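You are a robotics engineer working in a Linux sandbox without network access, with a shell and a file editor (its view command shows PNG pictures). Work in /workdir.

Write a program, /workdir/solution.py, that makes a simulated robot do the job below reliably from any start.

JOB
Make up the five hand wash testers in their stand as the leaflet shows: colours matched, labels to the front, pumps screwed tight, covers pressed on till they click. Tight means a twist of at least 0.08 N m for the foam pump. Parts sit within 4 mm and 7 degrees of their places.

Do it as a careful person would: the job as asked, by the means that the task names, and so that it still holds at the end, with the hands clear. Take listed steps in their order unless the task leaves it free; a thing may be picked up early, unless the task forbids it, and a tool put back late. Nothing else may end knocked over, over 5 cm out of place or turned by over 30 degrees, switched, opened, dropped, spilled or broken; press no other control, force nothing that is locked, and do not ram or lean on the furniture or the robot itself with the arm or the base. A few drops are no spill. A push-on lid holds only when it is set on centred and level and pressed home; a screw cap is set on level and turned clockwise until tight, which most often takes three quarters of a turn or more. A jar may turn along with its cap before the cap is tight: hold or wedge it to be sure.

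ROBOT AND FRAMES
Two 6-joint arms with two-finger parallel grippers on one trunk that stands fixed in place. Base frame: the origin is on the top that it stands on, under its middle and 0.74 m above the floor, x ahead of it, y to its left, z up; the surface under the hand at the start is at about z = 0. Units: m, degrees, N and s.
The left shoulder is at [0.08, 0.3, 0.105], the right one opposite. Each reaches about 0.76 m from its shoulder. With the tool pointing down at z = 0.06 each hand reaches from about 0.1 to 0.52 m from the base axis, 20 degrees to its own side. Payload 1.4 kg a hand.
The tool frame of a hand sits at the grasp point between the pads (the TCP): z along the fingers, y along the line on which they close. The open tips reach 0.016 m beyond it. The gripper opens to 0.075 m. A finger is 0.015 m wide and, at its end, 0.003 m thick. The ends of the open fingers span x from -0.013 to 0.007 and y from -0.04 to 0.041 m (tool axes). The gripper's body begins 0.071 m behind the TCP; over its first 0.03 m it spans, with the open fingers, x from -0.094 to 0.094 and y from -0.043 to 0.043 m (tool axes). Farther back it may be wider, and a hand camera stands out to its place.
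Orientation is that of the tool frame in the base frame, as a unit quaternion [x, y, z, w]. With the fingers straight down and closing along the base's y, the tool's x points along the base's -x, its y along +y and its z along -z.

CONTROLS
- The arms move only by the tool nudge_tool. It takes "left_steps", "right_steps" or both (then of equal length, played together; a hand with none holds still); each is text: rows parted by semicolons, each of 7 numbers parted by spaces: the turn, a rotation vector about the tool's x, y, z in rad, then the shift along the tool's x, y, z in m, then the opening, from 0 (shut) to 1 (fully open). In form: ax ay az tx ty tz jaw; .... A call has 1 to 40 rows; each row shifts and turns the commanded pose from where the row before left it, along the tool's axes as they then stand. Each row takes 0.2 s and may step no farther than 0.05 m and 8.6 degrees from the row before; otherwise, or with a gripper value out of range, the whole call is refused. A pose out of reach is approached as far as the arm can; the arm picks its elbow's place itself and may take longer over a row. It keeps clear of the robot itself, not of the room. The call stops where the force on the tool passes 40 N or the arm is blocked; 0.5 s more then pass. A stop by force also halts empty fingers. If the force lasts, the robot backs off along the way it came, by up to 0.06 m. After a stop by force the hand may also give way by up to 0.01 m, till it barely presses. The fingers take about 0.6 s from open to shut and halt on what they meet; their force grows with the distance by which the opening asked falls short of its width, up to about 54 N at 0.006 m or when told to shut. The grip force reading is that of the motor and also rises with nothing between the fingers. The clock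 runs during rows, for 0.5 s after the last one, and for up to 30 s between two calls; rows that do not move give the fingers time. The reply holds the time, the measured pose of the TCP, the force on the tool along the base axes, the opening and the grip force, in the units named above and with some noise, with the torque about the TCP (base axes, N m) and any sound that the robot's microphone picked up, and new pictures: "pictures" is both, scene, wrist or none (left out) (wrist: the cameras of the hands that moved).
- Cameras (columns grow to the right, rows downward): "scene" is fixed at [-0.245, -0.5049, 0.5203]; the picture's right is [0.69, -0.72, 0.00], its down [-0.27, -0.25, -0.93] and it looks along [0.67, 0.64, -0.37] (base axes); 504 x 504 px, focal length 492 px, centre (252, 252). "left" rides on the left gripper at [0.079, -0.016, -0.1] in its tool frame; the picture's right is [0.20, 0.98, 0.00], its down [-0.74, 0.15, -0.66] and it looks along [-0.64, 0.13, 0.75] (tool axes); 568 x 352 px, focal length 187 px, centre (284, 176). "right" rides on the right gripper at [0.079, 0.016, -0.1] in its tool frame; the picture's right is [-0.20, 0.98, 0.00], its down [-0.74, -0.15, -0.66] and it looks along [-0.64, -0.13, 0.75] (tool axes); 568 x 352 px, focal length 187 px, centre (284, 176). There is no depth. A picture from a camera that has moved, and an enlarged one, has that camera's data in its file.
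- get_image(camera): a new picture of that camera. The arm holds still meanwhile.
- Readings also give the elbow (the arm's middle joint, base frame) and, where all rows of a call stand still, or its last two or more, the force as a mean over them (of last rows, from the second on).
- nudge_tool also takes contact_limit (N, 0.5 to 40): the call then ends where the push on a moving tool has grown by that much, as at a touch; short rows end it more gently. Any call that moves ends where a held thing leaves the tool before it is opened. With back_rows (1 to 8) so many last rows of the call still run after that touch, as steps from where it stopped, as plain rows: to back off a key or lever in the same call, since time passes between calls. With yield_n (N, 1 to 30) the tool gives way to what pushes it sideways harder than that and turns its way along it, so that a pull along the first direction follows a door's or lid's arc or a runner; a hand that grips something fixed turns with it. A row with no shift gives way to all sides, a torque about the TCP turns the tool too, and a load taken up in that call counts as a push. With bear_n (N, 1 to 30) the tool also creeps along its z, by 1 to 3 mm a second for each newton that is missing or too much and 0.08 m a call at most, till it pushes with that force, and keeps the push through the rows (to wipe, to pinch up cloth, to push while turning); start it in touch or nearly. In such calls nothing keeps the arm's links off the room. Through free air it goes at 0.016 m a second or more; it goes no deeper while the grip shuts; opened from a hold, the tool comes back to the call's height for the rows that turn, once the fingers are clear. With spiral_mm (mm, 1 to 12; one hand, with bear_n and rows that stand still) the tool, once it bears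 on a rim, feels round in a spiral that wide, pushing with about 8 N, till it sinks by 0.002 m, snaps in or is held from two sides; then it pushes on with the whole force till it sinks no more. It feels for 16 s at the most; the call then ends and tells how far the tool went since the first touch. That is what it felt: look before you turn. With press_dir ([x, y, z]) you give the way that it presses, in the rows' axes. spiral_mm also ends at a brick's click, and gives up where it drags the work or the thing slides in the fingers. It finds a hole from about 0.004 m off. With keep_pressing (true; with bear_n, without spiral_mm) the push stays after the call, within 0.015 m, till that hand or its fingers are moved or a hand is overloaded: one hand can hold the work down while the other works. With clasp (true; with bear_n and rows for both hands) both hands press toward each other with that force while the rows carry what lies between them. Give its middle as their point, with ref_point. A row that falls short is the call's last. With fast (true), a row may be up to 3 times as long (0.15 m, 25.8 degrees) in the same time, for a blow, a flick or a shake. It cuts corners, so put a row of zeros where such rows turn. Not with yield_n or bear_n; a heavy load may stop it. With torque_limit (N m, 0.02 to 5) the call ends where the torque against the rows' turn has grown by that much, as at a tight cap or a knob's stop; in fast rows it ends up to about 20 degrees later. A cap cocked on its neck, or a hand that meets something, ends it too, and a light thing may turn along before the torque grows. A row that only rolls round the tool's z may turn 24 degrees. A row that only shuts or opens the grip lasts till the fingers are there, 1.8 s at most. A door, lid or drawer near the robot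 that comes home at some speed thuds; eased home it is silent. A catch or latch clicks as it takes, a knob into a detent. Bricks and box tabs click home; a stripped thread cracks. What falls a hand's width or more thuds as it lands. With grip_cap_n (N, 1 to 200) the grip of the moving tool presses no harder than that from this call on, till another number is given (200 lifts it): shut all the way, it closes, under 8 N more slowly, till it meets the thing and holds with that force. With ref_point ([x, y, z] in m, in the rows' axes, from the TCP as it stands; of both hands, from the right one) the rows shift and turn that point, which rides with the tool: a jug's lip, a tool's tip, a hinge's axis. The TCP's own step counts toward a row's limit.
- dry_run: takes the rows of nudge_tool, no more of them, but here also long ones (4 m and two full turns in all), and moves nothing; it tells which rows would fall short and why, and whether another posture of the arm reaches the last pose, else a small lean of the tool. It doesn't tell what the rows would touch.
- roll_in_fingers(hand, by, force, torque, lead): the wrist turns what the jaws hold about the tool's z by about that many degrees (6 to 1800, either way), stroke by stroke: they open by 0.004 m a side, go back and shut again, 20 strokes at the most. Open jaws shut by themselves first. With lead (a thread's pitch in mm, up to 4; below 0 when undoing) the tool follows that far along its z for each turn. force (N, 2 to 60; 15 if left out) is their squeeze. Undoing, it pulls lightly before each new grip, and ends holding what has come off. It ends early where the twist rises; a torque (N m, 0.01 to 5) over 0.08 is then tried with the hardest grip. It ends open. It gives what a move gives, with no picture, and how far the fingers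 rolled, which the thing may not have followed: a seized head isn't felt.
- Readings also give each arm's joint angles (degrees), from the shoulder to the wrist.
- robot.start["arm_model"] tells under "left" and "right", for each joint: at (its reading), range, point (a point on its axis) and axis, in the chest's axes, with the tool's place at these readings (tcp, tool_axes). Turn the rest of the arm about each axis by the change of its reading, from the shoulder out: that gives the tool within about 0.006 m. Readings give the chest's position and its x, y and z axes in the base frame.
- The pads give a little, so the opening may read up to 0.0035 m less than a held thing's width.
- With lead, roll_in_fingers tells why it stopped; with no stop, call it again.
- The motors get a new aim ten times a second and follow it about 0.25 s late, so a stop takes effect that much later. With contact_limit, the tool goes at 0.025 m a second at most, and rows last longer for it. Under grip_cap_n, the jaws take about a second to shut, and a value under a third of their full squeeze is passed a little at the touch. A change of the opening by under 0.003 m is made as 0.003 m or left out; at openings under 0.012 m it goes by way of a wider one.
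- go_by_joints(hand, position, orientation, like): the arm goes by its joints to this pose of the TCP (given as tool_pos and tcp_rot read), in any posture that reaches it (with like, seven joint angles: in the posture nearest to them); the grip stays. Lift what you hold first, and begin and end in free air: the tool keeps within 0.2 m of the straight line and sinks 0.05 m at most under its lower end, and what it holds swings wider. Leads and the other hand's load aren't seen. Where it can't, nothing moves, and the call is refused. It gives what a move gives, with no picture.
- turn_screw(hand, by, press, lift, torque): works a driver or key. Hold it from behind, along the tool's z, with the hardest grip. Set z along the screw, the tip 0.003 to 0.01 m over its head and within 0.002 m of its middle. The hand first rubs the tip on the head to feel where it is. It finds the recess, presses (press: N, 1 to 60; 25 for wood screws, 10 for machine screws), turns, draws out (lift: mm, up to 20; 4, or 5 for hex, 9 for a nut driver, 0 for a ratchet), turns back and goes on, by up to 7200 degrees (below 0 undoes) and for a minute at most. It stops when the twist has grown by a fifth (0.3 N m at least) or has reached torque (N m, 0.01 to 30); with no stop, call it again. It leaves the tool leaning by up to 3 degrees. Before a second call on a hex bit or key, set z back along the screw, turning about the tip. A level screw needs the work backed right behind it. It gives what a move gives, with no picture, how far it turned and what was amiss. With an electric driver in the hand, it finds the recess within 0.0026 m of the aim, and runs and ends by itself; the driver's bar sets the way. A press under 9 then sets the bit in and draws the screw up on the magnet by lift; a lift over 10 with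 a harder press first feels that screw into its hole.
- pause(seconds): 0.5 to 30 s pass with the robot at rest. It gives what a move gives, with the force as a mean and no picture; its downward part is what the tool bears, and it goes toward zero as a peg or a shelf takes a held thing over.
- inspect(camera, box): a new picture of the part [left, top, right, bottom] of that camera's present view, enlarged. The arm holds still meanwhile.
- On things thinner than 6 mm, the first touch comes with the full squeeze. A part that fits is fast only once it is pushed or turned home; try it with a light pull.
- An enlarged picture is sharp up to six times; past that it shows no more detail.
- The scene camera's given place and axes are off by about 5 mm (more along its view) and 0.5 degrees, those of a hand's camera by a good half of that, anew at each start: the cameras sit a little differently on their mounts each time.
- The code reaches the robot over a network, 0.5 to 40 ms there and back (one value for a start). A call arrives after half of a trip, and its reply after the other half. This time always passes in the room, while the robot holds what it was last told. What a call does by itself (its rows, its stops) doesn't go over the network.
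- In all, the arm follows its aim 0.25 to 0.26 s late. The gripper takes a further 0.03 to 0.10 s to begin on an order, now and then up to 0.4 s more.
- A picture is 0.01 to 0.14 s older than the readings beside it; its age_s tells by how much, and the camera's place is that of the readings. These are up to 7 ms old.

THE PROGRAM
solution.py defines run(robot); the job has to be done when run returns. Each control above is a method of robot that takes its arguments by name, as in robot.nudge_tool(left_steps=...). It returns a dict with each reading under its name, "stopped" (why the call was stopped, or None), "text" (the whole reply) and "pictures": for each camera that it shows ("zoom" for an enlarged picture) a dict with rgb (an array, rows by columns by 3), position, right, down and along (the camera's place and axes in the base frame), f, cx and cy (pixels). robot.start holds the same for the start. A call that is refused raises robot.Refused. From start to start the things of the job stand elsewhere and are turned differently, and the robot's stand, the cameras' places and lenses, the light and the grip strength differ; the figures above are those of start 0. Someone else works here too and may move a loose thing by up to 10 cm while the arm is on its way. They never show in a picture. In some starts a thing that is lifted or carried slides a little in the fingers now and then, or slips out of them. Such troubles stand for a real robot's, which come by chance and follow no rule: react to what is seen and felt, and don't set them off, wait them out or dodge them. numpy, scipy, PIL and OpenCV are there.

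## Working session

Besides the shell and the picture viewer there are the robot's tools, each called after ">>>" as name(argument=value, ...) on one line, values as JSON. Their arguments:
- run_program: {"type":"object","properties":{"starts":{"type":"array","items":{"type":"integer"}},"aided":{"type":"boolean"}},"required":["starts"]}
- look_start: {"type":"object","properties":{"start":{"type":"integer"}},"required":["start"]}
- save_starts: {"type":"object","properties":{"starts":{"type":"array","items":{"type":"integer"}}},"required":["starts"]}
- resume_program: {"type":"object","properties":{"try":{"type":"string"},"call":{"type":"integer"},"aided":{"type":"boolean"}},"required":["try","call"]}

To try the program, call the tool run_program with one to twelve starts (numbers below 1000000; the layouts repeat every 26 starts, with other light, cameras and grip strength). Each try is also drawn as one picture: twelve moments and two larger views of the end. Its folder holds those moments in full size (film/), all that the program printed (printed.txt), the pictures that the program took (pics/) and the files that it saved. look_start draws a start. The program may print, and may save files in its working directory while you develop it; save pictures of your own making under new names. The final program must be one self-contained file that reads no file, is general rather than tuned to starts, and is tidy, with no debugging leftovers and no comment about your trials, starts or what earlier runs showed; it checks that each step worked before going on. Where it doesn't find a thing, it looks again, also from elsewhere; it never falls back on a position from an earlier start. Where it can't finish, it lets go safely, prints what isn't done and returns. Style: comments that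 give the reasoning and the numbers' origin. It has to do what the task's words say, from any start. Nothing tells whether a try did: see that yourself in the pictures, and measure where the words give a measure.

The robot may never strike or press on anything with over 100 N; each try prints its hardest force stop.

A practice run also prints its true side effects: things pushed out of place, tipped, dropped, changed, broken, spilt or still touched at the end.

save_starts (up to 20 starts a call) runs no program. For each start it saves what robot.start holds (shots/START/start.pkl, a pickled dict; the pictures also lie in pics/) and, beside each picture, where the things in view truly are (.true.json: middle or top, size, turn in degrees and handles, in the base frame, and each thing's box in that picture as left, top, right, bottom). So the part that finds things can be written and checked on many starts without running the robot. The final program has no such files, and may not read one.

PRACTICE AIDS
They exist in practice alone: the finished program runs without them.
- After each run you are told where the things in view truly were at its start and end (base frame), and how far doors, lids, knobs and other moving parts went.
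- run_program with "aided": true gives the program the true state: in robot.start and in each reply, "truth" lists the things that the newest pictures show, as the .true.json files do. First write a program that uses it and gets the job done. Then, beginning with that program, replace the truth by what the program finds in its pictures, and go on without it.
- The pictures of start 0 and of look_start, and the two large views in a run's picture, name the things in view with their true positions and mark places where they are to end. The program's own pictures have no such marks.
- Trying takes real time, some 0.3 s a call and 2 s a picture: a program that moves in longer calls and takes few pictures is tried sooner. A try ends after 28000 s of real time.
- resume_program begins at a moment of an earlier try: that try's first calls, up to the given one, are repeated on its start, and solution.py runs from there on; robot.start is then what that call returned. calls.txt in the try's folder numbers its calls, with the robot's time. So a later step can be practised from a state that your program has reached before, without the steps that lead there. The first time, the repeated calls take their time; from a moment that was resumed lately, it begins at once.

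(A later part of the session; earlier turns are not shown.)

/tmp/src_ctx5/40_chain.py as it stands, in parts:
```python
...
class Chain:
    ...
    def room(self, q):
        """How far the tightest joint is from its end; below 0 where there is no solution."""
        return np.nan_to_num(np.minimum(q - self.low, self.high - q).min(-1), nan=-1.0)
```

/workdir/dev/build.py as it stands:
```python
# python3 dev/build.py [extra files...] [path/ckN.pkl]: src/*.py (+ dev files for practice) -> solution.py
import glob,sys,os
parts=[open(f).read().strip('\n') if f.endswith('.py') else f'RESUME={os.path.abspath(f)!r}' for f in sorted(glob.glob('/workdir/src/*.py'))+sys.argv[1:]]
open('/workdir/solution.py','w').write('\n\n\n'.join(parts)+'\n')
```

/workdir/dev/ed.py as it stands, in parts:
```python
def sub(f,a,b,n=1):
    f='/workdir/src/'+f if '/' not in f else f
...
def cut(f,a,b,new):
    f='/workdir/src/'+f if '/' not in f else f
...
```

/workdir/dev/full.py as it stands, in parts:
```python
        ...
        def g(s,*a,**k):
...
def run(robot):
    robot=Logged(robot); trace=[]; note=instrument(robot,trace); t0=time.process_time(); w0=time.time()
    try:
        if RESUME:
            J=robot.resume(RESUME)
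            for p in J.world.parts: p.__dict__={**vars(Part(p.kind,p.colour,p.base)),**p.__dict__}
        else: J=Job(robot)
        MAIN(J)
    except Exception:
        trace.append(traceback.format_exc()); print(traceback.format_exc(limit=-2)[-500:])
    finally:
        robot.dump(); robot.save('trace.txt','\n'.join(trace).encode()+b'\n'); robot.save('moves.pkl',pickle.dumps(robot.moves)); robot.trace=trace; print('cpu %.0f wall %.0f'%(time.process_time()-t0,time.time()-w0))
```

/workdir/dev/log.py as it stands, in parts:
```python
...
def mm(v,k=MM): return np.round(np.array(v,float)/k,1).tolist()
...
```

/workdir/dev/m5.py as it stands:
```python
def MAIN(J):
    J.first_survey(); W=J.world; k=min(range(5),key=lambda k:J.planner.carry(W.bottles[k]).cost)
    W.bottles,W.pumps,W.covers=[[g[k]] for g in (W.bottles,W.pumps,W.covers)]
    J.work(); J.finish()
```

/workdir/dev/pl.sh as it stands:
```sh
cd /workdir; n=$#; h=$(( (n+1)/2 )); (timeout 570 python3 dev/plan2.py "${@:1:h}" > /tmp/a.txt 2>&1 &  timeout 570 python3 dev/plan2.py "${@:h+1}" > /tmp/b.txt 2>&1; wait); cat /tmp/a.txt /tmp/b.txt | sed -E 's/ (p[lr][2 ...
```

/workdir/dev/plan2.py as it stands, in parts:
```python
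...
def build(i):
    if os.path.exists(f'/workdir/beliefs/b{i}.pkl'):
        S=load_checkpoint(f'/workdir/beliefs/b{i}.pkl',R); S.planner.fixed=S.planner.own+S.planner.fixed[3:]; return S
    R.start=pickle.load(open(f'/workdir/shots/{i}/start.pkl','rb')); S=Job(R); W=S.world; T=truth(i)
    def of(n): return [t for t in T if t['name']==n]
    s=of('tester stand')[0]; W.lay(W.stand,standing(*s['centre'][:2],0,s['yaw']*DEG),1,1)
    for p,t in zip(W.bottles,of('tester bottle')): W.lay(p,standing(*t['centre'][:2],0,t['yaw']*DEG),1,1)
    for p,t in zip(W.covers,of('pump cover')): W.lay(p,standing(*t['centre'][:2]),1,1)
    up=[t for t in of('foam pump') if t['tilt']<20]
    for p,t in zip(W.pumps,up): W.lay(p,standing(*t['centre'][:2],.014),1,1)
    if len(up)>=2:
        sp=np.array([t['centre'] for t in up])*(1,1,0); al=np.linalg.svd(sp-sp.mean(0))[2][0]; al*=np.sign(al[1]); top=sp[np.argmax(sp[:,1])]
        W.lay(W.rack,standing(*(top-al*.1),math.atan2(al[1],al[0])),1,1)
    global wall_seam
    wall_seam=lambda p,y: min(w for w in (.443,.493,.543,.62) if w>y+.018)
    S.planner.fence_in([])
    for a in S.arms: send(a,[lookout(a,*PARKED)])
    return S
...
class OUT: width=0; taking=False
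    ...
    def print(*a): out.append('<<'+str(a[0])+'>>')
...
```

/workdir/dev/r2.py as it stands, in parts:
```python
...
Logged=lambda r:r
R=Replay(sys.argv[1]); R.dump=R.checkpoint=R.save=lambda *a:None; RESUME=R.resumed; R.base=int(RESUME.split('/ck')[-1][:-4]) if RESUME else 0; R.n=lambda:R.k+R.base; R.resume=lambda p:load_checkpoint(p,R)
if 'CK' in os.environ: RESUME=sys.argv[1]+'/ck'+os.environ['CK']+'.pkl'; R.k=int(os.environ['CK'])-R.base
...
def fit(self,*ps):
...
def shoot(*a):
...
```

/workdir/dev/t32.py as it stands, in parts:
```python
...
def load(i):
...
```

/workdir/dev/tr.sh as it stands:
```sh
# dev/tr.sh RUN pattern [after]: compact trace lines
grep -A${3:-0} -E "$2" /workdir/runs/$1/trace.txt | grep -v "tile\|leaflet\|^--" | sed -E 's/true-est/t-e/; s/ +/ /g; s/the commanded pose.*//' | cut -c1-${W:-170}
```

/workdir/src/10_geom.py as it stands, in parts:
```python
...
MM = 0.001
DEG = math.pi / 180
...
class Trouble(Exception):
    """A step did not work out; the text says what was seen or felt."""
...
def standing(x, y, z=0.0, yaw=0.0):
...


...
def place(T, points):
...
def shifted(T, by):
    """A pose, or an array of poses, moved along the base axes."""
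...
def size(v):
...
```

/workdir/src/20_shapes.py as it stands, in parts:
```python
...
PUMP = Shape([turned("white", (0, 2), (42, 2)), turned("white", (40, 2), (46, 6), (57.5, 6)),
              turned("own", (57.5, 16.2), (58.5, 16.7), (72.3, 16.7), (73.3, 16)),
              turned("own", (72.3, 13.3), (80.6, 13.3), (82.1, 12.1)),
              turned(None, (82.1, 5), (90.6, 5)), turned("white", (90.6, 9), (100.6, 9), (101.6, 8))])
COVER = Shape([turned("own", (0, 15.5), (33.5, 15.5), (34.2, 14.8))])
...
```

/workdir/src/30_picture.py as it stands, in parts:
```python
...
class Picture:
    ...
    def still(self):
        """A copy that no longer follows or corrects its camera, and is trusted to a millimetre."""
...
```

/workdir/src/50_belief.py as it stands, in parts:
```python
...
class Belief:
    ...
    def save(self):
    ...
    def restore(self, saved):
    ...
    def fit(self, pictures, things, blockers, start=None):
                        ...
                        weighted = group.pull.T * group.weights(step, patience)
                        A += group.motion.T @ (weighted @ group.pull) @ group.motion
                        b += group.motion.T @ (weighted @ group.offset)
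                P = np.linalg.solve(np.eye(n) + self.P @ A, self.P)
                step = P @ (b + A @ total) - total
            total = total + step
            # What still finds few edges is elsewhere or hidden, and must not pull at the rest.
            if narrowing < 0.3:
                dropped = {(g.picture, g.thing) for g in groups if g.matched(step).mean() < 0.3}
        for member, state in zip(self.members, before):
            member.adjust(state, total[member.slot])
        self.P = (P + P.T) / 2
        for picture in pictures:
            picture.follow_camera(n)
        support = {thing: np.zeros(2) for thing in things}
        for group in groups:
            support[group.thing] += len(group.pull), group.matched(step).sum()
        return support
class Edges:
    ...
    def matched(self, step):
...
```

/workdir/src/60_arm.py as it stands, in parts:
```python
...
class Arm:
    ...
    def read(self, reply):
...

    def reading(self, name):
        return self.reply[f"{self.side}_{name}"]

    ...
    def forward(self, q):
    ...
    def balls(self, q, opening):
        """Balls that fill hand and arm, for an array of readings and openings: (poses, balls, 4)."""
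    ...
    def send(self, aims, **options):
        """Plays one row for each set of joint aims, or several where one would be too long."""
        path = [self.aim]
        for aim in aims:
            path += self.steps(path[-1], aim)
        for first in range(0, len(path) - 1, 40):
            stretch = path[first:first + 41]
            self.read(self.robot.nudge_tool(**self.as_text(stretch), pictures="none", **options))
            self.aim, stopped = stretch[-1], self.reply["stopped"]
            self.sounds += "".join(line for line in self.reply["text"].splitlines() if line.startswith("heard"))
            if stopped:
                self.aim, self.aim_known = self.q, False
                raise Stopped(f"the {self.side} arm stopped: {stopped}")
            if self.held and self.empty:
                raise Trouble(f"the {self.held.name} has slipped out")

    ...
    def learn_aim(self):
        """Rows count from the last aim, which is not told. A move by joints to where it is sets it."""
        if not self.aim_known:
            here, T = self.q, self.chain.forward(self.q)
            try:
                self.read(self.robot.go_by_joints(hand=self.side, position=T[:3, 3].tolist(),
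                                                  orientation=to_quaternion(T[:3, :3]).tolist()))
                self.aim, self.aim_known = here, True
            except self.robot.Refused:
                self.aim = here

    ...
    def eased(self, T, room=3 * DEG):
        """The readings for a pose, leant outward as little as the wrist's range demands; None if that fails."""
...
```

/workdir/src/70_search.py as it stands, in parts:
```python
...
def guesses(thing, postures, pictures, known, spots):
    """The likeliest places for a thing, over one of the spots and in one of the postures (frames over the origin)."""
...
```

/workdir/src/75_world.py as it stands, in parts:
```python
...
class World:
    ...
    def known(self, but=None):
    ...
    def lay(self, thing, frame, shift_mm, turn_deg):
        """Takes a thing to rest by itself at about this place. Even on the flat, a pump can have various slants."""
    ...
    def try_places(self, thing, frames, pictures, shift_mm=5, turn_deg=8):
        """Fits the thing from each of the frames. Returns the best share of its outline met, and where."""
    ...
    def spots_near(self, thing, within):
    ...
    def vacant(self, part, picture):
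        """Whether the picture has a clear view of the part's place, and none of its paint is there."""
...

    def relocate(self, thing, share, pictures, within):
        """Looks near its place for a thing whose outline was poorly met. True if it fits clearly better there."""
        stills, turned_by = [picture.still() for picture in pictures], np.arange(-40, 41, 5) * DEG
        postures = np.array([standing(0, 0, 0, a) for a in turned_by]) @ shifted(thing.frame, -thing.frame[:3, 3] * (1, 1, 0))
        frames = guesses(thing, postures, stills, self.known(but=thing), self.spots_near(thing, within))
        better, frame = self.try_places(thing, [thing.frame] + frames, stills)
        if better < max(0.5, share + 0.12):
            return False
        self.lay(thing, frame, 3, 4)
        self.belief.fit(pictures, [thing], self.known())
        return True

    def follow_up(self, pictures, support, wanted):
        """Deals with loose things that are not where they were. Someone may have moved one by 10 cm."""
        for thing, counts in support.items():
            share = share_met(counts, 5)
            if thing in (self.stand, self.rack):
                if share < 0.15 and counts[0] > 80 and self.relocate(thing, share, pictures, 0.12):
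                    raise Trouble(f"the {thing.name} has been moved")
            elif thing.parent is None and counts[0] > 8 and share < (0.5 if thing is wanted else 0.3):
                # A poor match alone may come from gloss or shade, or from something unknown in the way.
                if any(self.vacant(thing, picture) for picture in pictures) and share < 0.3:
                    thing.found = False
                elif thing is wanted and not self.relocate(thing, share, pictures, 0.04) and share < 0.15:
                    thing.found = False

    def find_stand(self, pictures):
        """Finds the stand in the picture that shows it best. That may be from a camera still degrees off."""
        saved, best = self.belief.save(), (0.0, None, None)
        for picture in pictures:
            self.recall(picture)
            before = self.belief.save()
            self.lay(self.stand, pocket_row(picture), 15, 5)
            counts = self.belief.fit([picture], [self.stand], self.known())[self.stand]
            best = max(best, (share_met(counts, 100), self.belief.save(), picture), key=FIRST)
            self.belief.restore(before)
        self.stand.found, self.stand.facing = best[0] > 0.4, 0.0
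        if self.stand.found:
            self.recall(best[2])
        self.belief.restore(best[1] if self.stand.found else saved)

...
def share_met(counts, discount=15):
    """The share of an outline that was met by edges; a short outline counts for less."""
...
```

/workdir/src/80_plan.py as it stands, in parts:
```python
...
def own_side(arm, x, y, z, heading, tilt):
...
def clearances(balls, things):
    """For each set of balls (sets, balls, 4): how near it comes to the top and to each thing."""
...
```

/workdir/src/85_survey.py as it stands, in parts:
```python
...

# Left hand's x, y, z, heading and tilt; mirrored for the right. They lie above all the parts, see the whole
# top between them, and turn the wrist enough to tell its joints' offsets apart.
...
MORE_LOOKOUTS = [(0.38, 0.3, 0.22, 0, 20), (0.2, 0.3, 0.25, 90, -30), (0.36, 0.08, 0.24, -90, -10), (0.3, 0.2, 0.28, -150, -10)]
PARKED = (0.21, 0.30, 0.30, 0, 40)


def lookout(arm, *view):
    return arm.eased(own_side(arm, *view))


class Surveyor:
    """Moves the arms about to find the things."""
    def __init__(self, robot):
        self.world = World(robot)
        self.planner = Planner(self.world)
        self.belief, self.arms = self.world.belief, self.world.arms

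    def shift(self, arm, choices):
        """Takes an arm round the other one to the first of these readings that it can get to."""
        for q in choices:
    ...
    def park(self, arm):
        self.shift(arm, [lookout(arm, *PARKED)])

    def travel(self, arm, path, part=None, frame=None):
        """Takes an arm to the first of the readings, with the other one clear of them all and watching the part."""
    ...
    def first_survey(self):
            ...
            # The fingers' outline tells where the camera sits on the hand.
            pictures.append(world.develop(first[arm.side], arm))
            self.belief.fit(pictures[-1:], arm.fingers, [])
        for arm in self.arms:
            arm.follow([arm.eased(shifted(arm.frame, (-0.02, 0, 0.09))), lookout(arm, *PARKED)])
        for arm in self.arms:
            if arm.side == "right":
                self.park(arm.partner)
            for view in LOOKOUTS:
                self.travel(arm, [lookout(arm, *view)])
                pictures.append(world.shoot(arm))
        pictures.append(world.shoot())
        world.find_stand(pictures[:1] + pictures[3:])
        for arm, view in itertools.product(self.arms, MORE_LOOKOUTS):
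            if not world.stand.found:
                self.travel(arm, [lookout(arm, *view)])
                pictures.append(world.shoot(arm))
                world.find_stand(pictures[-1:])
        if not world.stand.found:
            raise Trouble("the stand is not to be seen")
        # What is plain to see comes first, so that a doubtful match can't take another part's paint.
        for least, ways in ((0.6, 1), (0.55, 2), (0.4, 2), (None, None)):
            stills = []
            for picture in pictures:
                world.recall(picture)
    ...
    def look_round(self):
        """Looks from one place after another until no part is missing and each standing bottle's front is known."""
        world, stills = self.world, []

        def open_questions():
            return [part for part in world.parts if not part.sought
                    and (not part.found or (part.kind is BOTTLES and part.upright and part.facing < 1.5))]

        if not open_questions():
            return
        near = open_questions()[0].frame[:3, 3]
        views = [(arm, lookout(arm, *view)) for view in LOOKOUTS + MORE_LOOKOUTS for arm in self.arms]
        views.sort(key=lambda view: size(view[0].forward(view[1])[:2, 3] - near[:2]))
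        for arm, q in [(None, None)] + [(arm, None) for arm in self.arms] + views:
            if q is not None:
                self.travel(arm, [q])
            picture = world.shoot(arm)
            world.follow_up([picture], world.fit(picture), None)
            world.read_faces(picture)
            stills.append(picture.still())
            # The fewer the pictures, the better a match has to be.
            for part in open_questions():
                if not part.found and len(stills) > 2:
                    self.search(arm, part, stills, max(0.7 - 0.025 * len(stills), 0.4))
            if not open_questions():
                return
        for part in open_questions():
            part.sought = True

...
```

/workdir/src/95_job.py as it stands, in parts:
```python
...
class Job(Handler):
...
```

View /workdir/dev/m.png

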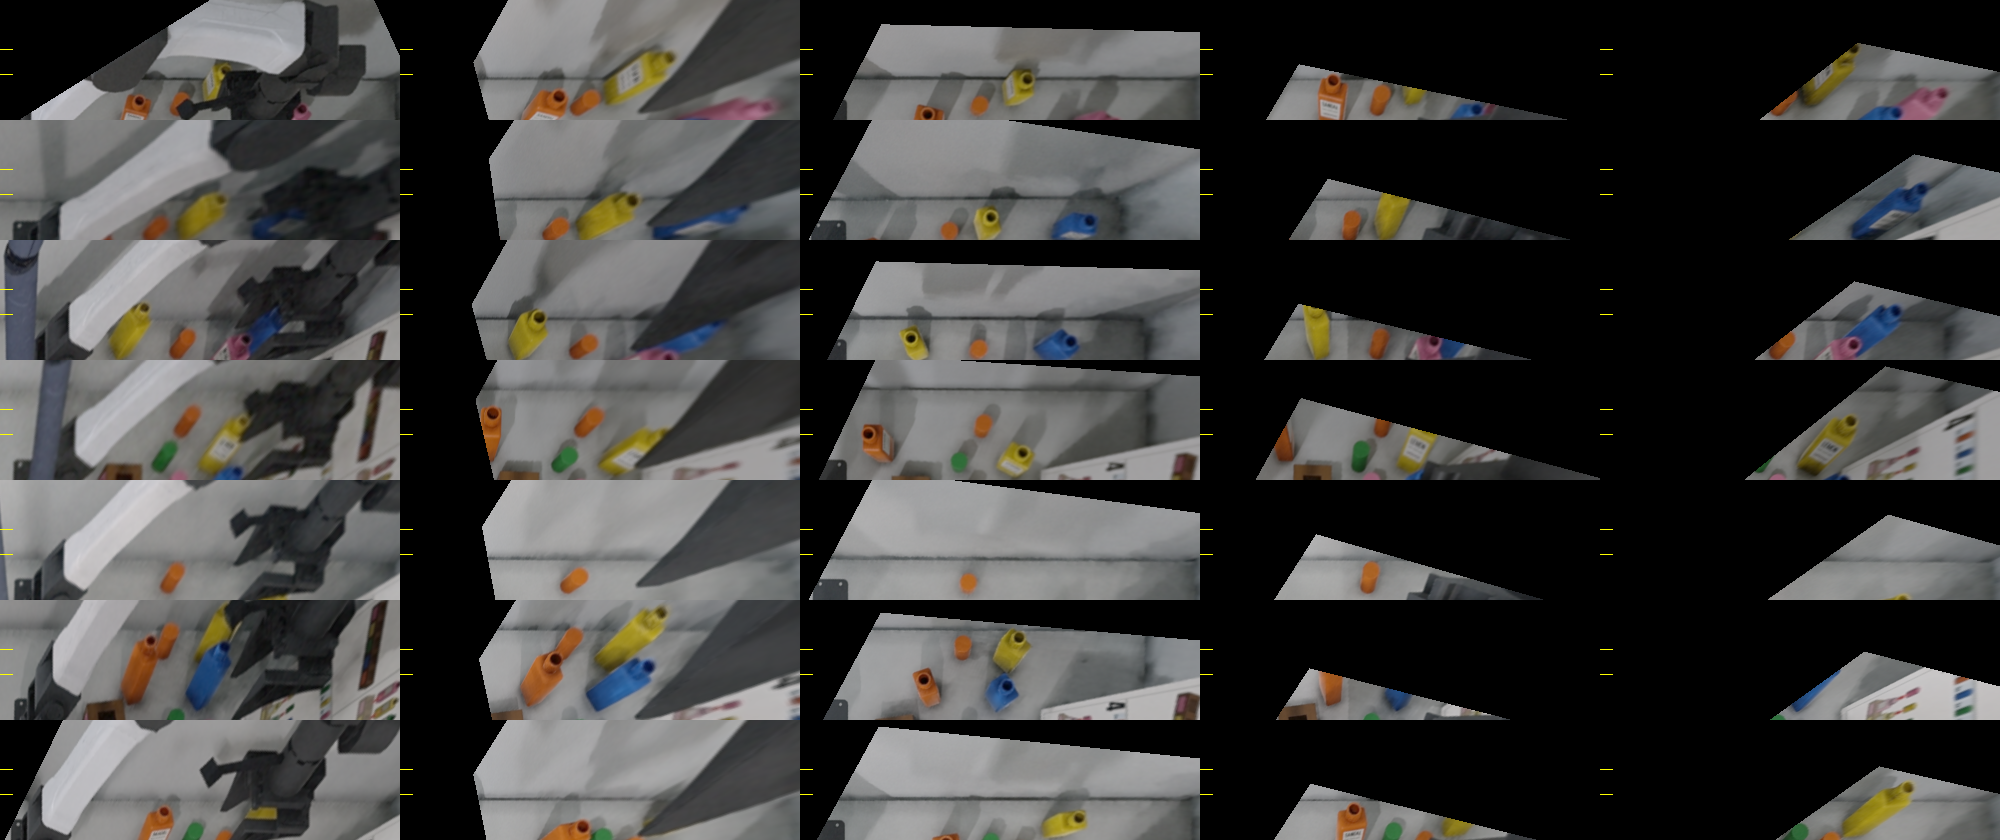

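```bash
cd /workdir && rm dev/m.png; sed -i 's/^    J.first_survey(); W=J.world; k=/    if RESUME: return J.work(),J.finish()\n    J.first_survey(); W=J.world; k=/' dev/m5.py; CK=141 WANT="178 179 180 185 186 187" SC=1 python3 dev/r2.py runs/030_start52 dev/full.py "show(cols=3,w=380)" | tail -3
```

```text
cpu 4 wall 4
end of log
```

View /workdir/dev/m.png

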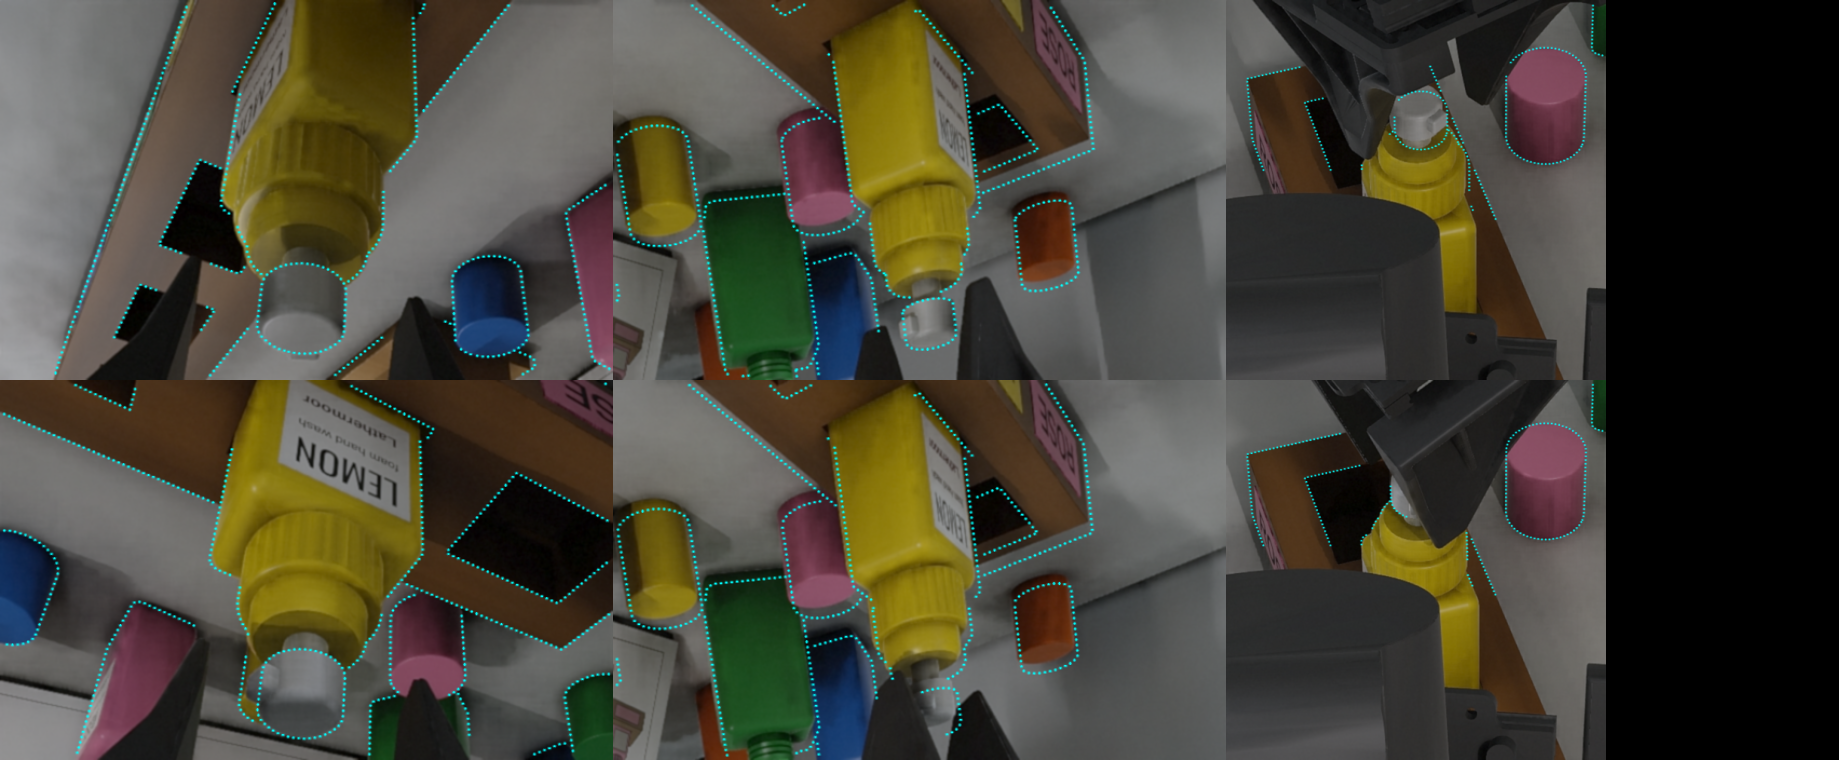

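```bash
cd /workdir && python3 -c "
import pickle,numpy as np
s,c,_=pickle.load(open('runs/030_start52/log.pkl','rb')); last=None
for k,(n,kw,r) in enumerate(c[110:225],111):
    if 'right_tool_pos' in r and k%4==1: print(k,n[:5],r['time'],r['right_tool_pos'],r['right_joint angles'])
print([ (n,[k for k in r if 'right' in k or k=='time'][:3]) for n,kw,r in c[177:180]])"
```

```text
113 nudge 140.5 [0.1956, -0.0386, 0.2489] [63.9, -30.6, 0.0, 113.7, 41.5, 92.8, 1.3]
121 nudge 148.0 [0.1956, -0.0386, 0.2491] [63.9, -30.6, 0.0, 113.6, 41.5, 92.8, 1.4]
125 nudge 151.2 [0.1956, -0.0386, 0.2492] [63.9, -30.6, 0.0, 113.6, 41.5, 92.8, 1.4]
129 nudge 153.3 [0.1956, -0.0386, 0.2493] [63.9, -30.6, 0.0, 113.6, 41.5, 92.8, 1.4]
133 nudge 155.3 [0.1956, -0.0386, 0.2494] [63.9, -30.6, 0.0, 113.6, 41.5, 92.8, 1.4]
137 nudge 158.0 [0.1957, -0.0387, 0.2494] [63.9, -30.6, 0.0, 113.6, 41.5, 92.8, 1.4]
145 nudge 167.7 [0.1957, -0.0387, 0.2496] [63.9, -30.7, 0.0, 113.6, 41.5, 92.8, 1.4]
149 nudge 178.7 [0.1956, -0.0388, 0.2499] [63.9, -30.7, 0.0, 113.6, 41.5, 92.8, 1.4]
153 nudge 184.2 [0.1956, -0.0388, 0.25] [63.9, -30.7, 0.0, 113.6, 41.5, 92.8, 1.4]
161 nudge 203.3 [0.1955, -0.0388, 0.2503] [64.0, -30.7, 0.0, 113.5, 41.5, 92.8, 1.4]
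169 nudge 225.5 [0.1955, -0.0389, 0.2507] [64.0, -30.8, 0.0, 113.5, 41.5, 92.8, 1.4]
177 nudge 243.5 [0.1954, -0.0389, 0.2509] [64.0, -30.8, 0.0, 113.5, 41.5, 92.8, 1.4]
181 nudge 248.9 [0.1954, -0.0389, 0.2509] [64.0, -30.8, 0.0, 113.5, 41.5, 92.8, 1.4]
189 nudge 261.6 [0.1953, -0.0389, 0.2509] [64.0, -30.8, 0.0, 113.5, 41.5, 92.8, 1.4]
197 nudge 271.5 [0.1953, -0.0389, 0.2508] [64.0, -30.8, 0.0, 113.6, 41.5, 92.8, 1.4]
209 nudge 279.2 [0.1953, -0.0389, 0.2508] [64.0, -30.8, 0.0, 113.6, 41.5, 92.8, 1.4]
[('inspect', []), ('inspect', []), ('inspect', [])]
```

```bash
cd /workdir && python3 - <<'E'
exec(open('dev/ed.py').read())
sub('60_arm.py','''    def reading(self, name):''','''    def heed(self, reply):
        """Takes in a reply for both arms: one at rest still creeps, by some 2 mm in two minutes."""
        self.read(reply)
        self.partner.read(reply)

    def reading(self, name):''')
sub('60_arm.py','self.read(self.robot.nudge_tool(','self.heed(self.robot.nudge_tool(')
sub('60_arm.py','self.read(self.robot.go_by_joints(','self.heed(self.robot.go_by_joints(')
sub('50_belief.py','''                dropped = {(g.picture, g.thing) for g in groups if g.matched(step).mean() < 0.3}
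''','''                met = {p: np.concatenate([[1]] + [g.matched(step) for g in groups if g.picture is p]).mean() for p in pictures}
                dropped = {(g.picture, g.thing) for g in groups if g.matched(step).mean() < 0.3 or met[g.picture] < 0.25}
''')
sub('85_survey.py','''def lookout(arm, *view):
    return arm.eased(own_side(arm, *view))


''','')
sub('85_survey.py','''        self.belief, self.arms = self.world.belief, self.world.arms
''','''        self.belief, self.arms = self.world.belief, self.world.arms
        self.parked = {arm: arm.eased(own_side(arm, *PARKED)) for arm in self.arms}
        self.lookouts = [(arm, arm.eased(own_side(arm, *view))) for view in LOOKOUTS for arm in self.arms]
''')
sub('85_survey.py','self.shift(arm, [lookout(arm, *PARKED)])','self.shift(arm, [self.parked[arm]])')
sub('85_survey.py','lookout(arm, *PARKED)])','self.parked[arm]])')
sub('85_survey.py','''            for view in LOOKOUTS:
                self.travel(arm, [lookout(arm, *view)])
                pictures.append(world.shoot(arm))
''','''            for q in [q for each, q in self.lookouts[:8] if each is arm]:
                self.travel(arm, [q])
                pictures.append(world.shoot(arm))
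''')
sub('85_survey.py','''        for arm, view in itertools.product(self.arms, MORE_LOOKOUTS):
            if not world.stand.found:
                self.travel(arm, [lookout(arm, *view)])
''','''        for arm, q in self.lookouts[8:]:
            if not world.stand.found:
                self.travel(arm, [q])
''')
sub('85_survey.py','''        views = [(arm, lookout(arm, *view)) for view in LOOKOUTS + MORE_LOOKOUTS for arm in self.arms]
        views.sort(key=lambda view: size(view[0].forward(view[1])[:2, 3] - near[:2]))
''','''        views = sorted(self.lookouts, key=lambda view: size(view[0].forward(view[1])[:2, 3] - near[:2]))
''')
cut('85_survey.py','# Left hand','PARKED =','''# Left hand's x, y, z, heading and tilt; mirrored for the right. They lie above all the parts. The first four
# see the whole top between them, and turn the wrist enough to tell its joints' offsets apart.
LOOKOUTS = [(0.24, 0.24, 0.23, 0, 0), (0.35, 0.27, 0.3, -120, -30), (0.3, 0.03, 0.28, 40, -30), (0.2, 0.03, 0.3, 0, -20),
            (0.38, 0.3, 0.22, 0, 20), (0.2, 0.3, 0.25, 90, -30), (0.36, 0.08, 0.24, -90, -10), (0.3, 0.2, 0.28, -150, -10)]
''')
cut('75_world.py','    def relocate(','    def find_stand(','''    def relocate(self, thing, share, pictures, within):
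        """Looks near its place for a thing whose outline was poorly met. True if it now fits clearly better."""
        stills = [picture.still() for picture in pictures]
        turned_by = [0] if thing.shape in (PUMP, COVER) and thing.upright else range(-40, 41, 5)
        postures = np.array([standing(0, 0, 0, a * DEG) for a in turned_by]) @ shifted(thing.frame, -thing.frame[:3, 3] * (1, 1, 0))
        frames = guesses(thing, postures, stills, self.known(but=thing), self.spots_near(thing, within))
        saved = self.belief.save()
        frame = self.try_places(thing, [thing.frame] + frames, stills)[1]
        if frame is not None:
            self.lay(thing, frame, 3, 4)
            if share_met(self.fit(*pictures)[thing], 5) > max(0.45, share + 0.12):
                return True
        self.belief.restore(saved)
        return False

    def follow_up(self, pictures, support, wanted):
        """Deals with loose things that are not where they were. Someone may have moved one by 10 cm."""
        for thing, counts in support.items():
            share, before = share_met(counts, 5), thing.frame
            if thing in (self.stand, self.rack):
                if share < 0.15 and counts[0] > 80 and self.relocate(thing, share, pictures, 0.12):
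                    if np.abs(place(thing.frame, thing.shape.corners) - place(before, thing.shape.corners)).max() > 5 * MM:
                        raise Trouble(f"the {thing.name} has been moved")
            elif thing.parent is None and counts[0] > 8 and share < (0.5 if thing is wanted else 0.3):
                # A poor match alone may come from gloss or shade, or from something unknown in the way.
                if any(self.vacant(thing, picture) for picture in pictures) and share < 0.3:
                    thing.found = False
                elif thing is wanted and not self.relocate(thing, share, pictures, 0.04) and share < 0.15:
                    thing.found = False

''')
sub('dev/plan2.py','send(a,[lookout(a,*PARKED)])','send(a,[S.parked[a]])')
sub('dev/plan2.py',"S.planner.fixed=S.planner.own+S.planner.fixed[3:]; return S","S.__dict__.setdefault('parked',{a:a.eased(own_side(a,*PARKED)) for a in S.arms}); return S")
sub('dev/full.py',"            for p in J.world.parts: p.__dict__","            J.__dict__.setdefault('parked',{a:a.eased(own_side(a,*PARKED)) for a in J.arms}); J.__dict__.setdefault('lookouts',[(a,a.eased(own_side(a,*v))) for v in LOOKOUTS[:4] for a in J.arms])\n            for p in J.world.parts: p.__dict__")
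sub('dev/r2.py',"R.dump=R.checkpoint=R.save=lambda *a:None;","R.dump=R.checkpoint=R.save=lambda *a:None;")
E
python3 -c "
exec(open('dev/rp.py').read())
class R: pass
for i in (0,5,9,27):
    R.start=pickle.load(open(f'shots/{i}/start.pkl','rb')); J=Job(R); print([None if q is None else round(a.chain.room(q)/DEG) for a,q in J.lookouts])
"; CK=141 python3 dev/r2.py runs/030_start52 dev/full.py "print('\n'.join(R.trace))" 2>&1 | cut -c1-150 | grep -v stop: | head -20
```

```text
[4, 4, 4, 4, 5, 5, 5, 5, 10, 10, None, None, 4, 4, 4, 4]
[4, 4, 4, 4, 5, 5, 5, 5, 10, 10, None, None, 4, 4, 4, 4]
[4, 4, 3, 3, 5, 5, 5, 5, 10, 10, None, None, 4, 4, 4, 4]
[4, 4, 4, 3, 5, 5, 5, 5, 10, 10, None, None, 4, 4, 4, 4]
the left arm was held up
   (skip 156 nudge_tool wanted go_by_joints )
   (skip 157 inspect wanted go_by_joints )
   (skip 158 inspect wanted go_by_joints )
   (skip 159 inspect wanted go_by_joints )
   (skip 160 nudge_tool wanted go_by_joints )
   (skip 161 nudge_tool wanted go_by_joints )
   (skip 162 nudge_tool wanted go_by_joints )
   (skip 163 nudge_tool wanted go_by_joints )
   (skip 164 inspect wanted go_by_joints )
   (skip 165 inspect wanted go_by_joints )
   (skip 166 inspect wanted go_by_joints )
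   (skip 167 nudge_tool wanted go_by_joints )
   (skip 168 nudge_tool wanted go_by_joints )
   (skip 169 nudge_tool wanted go_by_joints )
   (skip 170 nudge_tool wanted go_by_joints )
   (skip 171 inspect wanted go_by_joints )
   (skip 172 inspect wanted go_by_joints )
   (skip 173 inspect wanted go_by_joints )
   (skip 174 nudge_tool wanted go_by_joints )
```

```bash
cd /workdir && python3 -c "
exec(open('dev/rp.py').read())
class R: pass
R.start=pickle.load(open(f'shots/0/start.pkl','rb')); J=Job(R); a=J.arms[0]
for v in [(0.27, 0.3, 0.25, 90, -10),(0.27,0.3,0.25,100,0),(0.28,0.32,0.25,90,-20),(0.3,0.3,0.25,110,-10)]+LOOKOUTS:
    q=a.eased(own_side(a,*v))
    if q is None: print(v,None); continue
    L=a.forward(q)@a.lens.state; print(v,mm(L[:3,3]) if 0 else (L[:3,3]*1e3).round(),'looks at',((L[:3,3]-L[:3,2]*L[2,3]/L[2,2])*1e3).round()[:2],'max y',(a.balls(q[None],.075)[0]@(0,1,0,1)).max().round(3),clearances(a.balls(q[None],.075),J.planner.own).min())
"
```

```text
(0.27, 0.3, 0.25, 90, -10) [236. 240. 359.] looks at [347. 458.] max y 0.434 0.03
(0.27, 0.3, 0.25, 100, 0) [257. 226. 354.] looks at [295. 500.] max y 0.403 0.03
(0.28, 0.32, 0.25, 90, -20) [235. 275. 362.] looks at [380. 440.] max y 0.48 0.03
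(0.3, 0.3, 0.25, 110, -10) [300. 250. 368.] looks at [292. 423.] max y 0.427 0.03
(0.24, 0.24, 0.23, 0, 0) [133. 233. 301.] looks at [632. 269.] max y 0.363 0.03
(0.35, 0.27, 0.3, -120, -30) [302. 298. 416.] looks at [465. 180.] max y 0.356 0.03
(0.3, 0.03, 0.28, 40, -30) [254.  55. 398.] looks at [423. -16.] max y 0.32 0.03
(0.2, 0.03, 0.3, 0, -20) [124.  84. 388.] looks at [ 491. -155.] max y 0.336 0.03
(0.38, 0.3, 0.22, 0, 20) [272. 283. 288.] looks at [779. 361.] max y 0.361 0.03
(0.2, 0.3, 0.25, 90, -30) None
(0.36, 0.08, 0.24, -90, -10) [307. 166. 320.] looks at [ 525. -212.] max y 0.294 0.03
(0.3, 0.2, 0.28, -150, -10) [306. 260. 394.] looks at [267.  42.] max y 0.392 0.03
```

```bash
cd /workdir && sed -i 's/(0.2, 0.3, 0.25, 90, -30)/(0.27, 0.3, 0.25, 100, 0)/' src/85_survey.py && python3 dev/build.py dev/log.py dev/full.py dev/m5.py runs/030_start52/ck141.pkl; sed -n 139,143p runs/030_start52/calls.txt
```

```text
139 159.9 s inspect
140 159.9 s inspect
141 160.0 s inspect
142 160.8 s dry_run
143 165.5 s nudge_tool
```

>>> resume_program(try="030_start52", call=141, aided=true)

```text
start 52: the program ran to its end; ended at 328 s after 129 calls; force stops 0; side effects: none; picture: runs/031_start52/film.png
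truly, at the start (base frame, m): tester stand middle [0.286, 0.166, 0.017], turned -97.0 degrees; tester bottle middle [0.444, 0.204, 0.044], turned -13.0 degrees; tester bottle middle [0.251, 0.459, 0.044], turned 131.0 degrees; tester bottle middle [0.442, 0.346, 0.044], turned 136.0 degrees; tester bottle middle [0.46, 0.452, 0.044], turned 71.0 degrees; tester bottle middle [0.529, 0.442, 0.044], turned -170.0 degrees; foam pump middle [0.425, 0.03, 0.065], turned -98.0 degrees; pump cover middle [0.381, 0.318, 0.017], turned 85.0 degrees; foam pump middle [0.405, -0.119, 0.065], turned -48.0 degrees; pump cover middle [0.429, 0.264, 0.017], turned 111.0 degrees; foam pump middle [0.432, 0.079, 0.065], turned 2.0 degrees; pump cover middle [0.396, 0.422, 0.017], turned 76.0 degrees; foam pump middle [0.418, -0.02, 0.065], turned 52.0 degrees; pump cover middle [0.416, 0.145, 0.017], turned 96.0 degrees; foam pump middle [0.411, -0.069, 0.065], turned 102.0 degrees; pump cover middle [0.349, 0.492, 0.017], turned -128.0 degrees
truly, at the end (base frame, m): tester stand middle [0.286, 0.166, 0.017], turned -97.0 degrees; tester bottle middle [0.444, 0.204, 0.044], turned -13.0 degrees; tester bottle middle [0.295, 0.241, 0.052], turned -96.0 degrees; tester bottle middle [0.442, 0.346, 0.044], turned 136.0 degrees; tester bottle middle [0.46, 0.452, 0.044], turned 71.0 degrees; tester bottle middle [0.529, 0.442, 0.044], turned -170.0 degrees; foam pump middle [0.425, 0.03, 0.065], turned -98.0 degrees; pump cover middle [0.381, 0.318, 0.017], turned 85.0 degrees; foam pump middle [0.295, 0.241, 0.075], turned -25.0 degrees; pump cover middle [0.295, 0.241, 0.116], turned 18.0 degrees; foam pump middle [0.432, 0.079, 0.065], turned 2.0 degrees; pump cover middle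 [0.396, 0.422, 0.017], turned 76.0 degrees; foam pump middle [0.418, -0.02, 0.065], turned 52.0 degrees; pump cover middle [0.416, 0.145, 0.017], turned 96.0 degrees; foam pump middle [0.411, -0.069, 0.065], turned 102.0 degrees; pump cover middle [0.349, 0.492, 0.017], turned -128.0 degrees
Not done: pink bottle, green bottle, blue bottle, orange bottle, pink cover, green cover, blue cover, orange cover, pink pump, green pump, blue pump, orange pump
cpu 12 wall 143
```

```bash
cd /workdir; ls runs | tail -3; W=150 bash dev/tr.sh 031_start52 "." | grep -v stop: | head -40
```

```text
028_start41
030_start52
031_start52
 0s c141 SCREW yellow pump
 179s c152 measure yellow pump 4.8 share 0.74 twist 0.03 t-e [0.7, 1.3, -1.4] z0.08 yaw-159.0 tilt0
 195s c159 measure yellow pump 3.8 share 0.74 twist 0.01 t-e [0.5, 1.5, -1.3] z0.079 yaw67.0 tilt0
 211s c166 measure yellow pump 2.6 share 0.73 twist 0.0 t-e [0.7, 1.8, -1.2] z0.078 yaw-68.0 tilt0
 226s c173 measure yellow pump 1.5 share 0.75 twist 0.02 t-e [0.5, 1.7, -1.1] z0.077 yaw159.0 tilt0
 243s c180 measure yellow pump 0.4 share 0.69 twist 0.03 t-e [0.5, 2.1, -0.9] z0.076 yaw24.0 tilt0
 257s c187 measure yellow pump 0.2 share 0.84 twist 0.03 t-e [0.2, 1.5, -1.7] z0.075 yaw-19.0 tilt0
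 267s c195 measure yellow pump 0.2 share 0.83 twist 0.01 t-e [0.9, 1.4, -1.6] z0.075 yaw-25.0 tilt0
 271s c197 fast True
 271s c197 TAKE yellow cover left cost 0.4 w 31 tilt 10 lean 0 facing 0.0 [428.7, 262.5, -0.2] t-e [0.3, 1.5, 0.1] z0.017 yaw111.0 tilt0
 282s c213 held 30.0 share 0.79 0.8 -0.0 0.4 / -1.1 -1.1 1.7 t-e [0.2, 1.6, 0.2] z0.033 yaw111.0 tilt0
 282s c213 to home tilt 9
 290s c223 gate 33.0 OK n 1 0.3 -0.1 32.3 / 0.3 -0.1 0.6 t-e [0.3, 1.6, -1.3] z0.148 yaw20.0 tilt0
 298s c239 gate 13.0 OK n 4 -0.3 1.3 12.5 / 0.3 0.1 -0.1 t-e [-0.3, 1.3, -0.5] z0.129 yaw18.0 tilt1
 300s c243 gate 1.0 OK n 1 -0.4 -0.0 0.9 / -0.3 0.2 0.2 t-e [0.1, 1.9, -1.0] z0.117 yaw19.0 tilt0
 305s c248 measure yellow cover 0.4 share 0.93 twist 0.04 t-e [-0.2, 1.9, -0.5] z0.117 yaw19.0 tilt0
 305s c248 PRESS yellow cover
 319s c261 ['heard: snap']
 322s c266 measure yellow cover -0.5 share 0.94 twist 0.01 t-e [-0.4, 2.0, -0.5] z0.116 yaw18.0 tilt0
 322s c266 fast True force 18.4
 325s c268 shift right [213.1, -299.8, 303.3]
 328s c270 shift left [210.4, 300.2, 300.2]
 328s c270 END ['pink bottle', 'green bottle', 'blue bottle', 'orange bottle', 'pink cover', 'green cover', 'blue cover', 'orange cover', 'pink pump',
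```

```bash
cd /workdir && python3 dev/build.py dev/log.py dev/full.py
```

```text
(no output)
```

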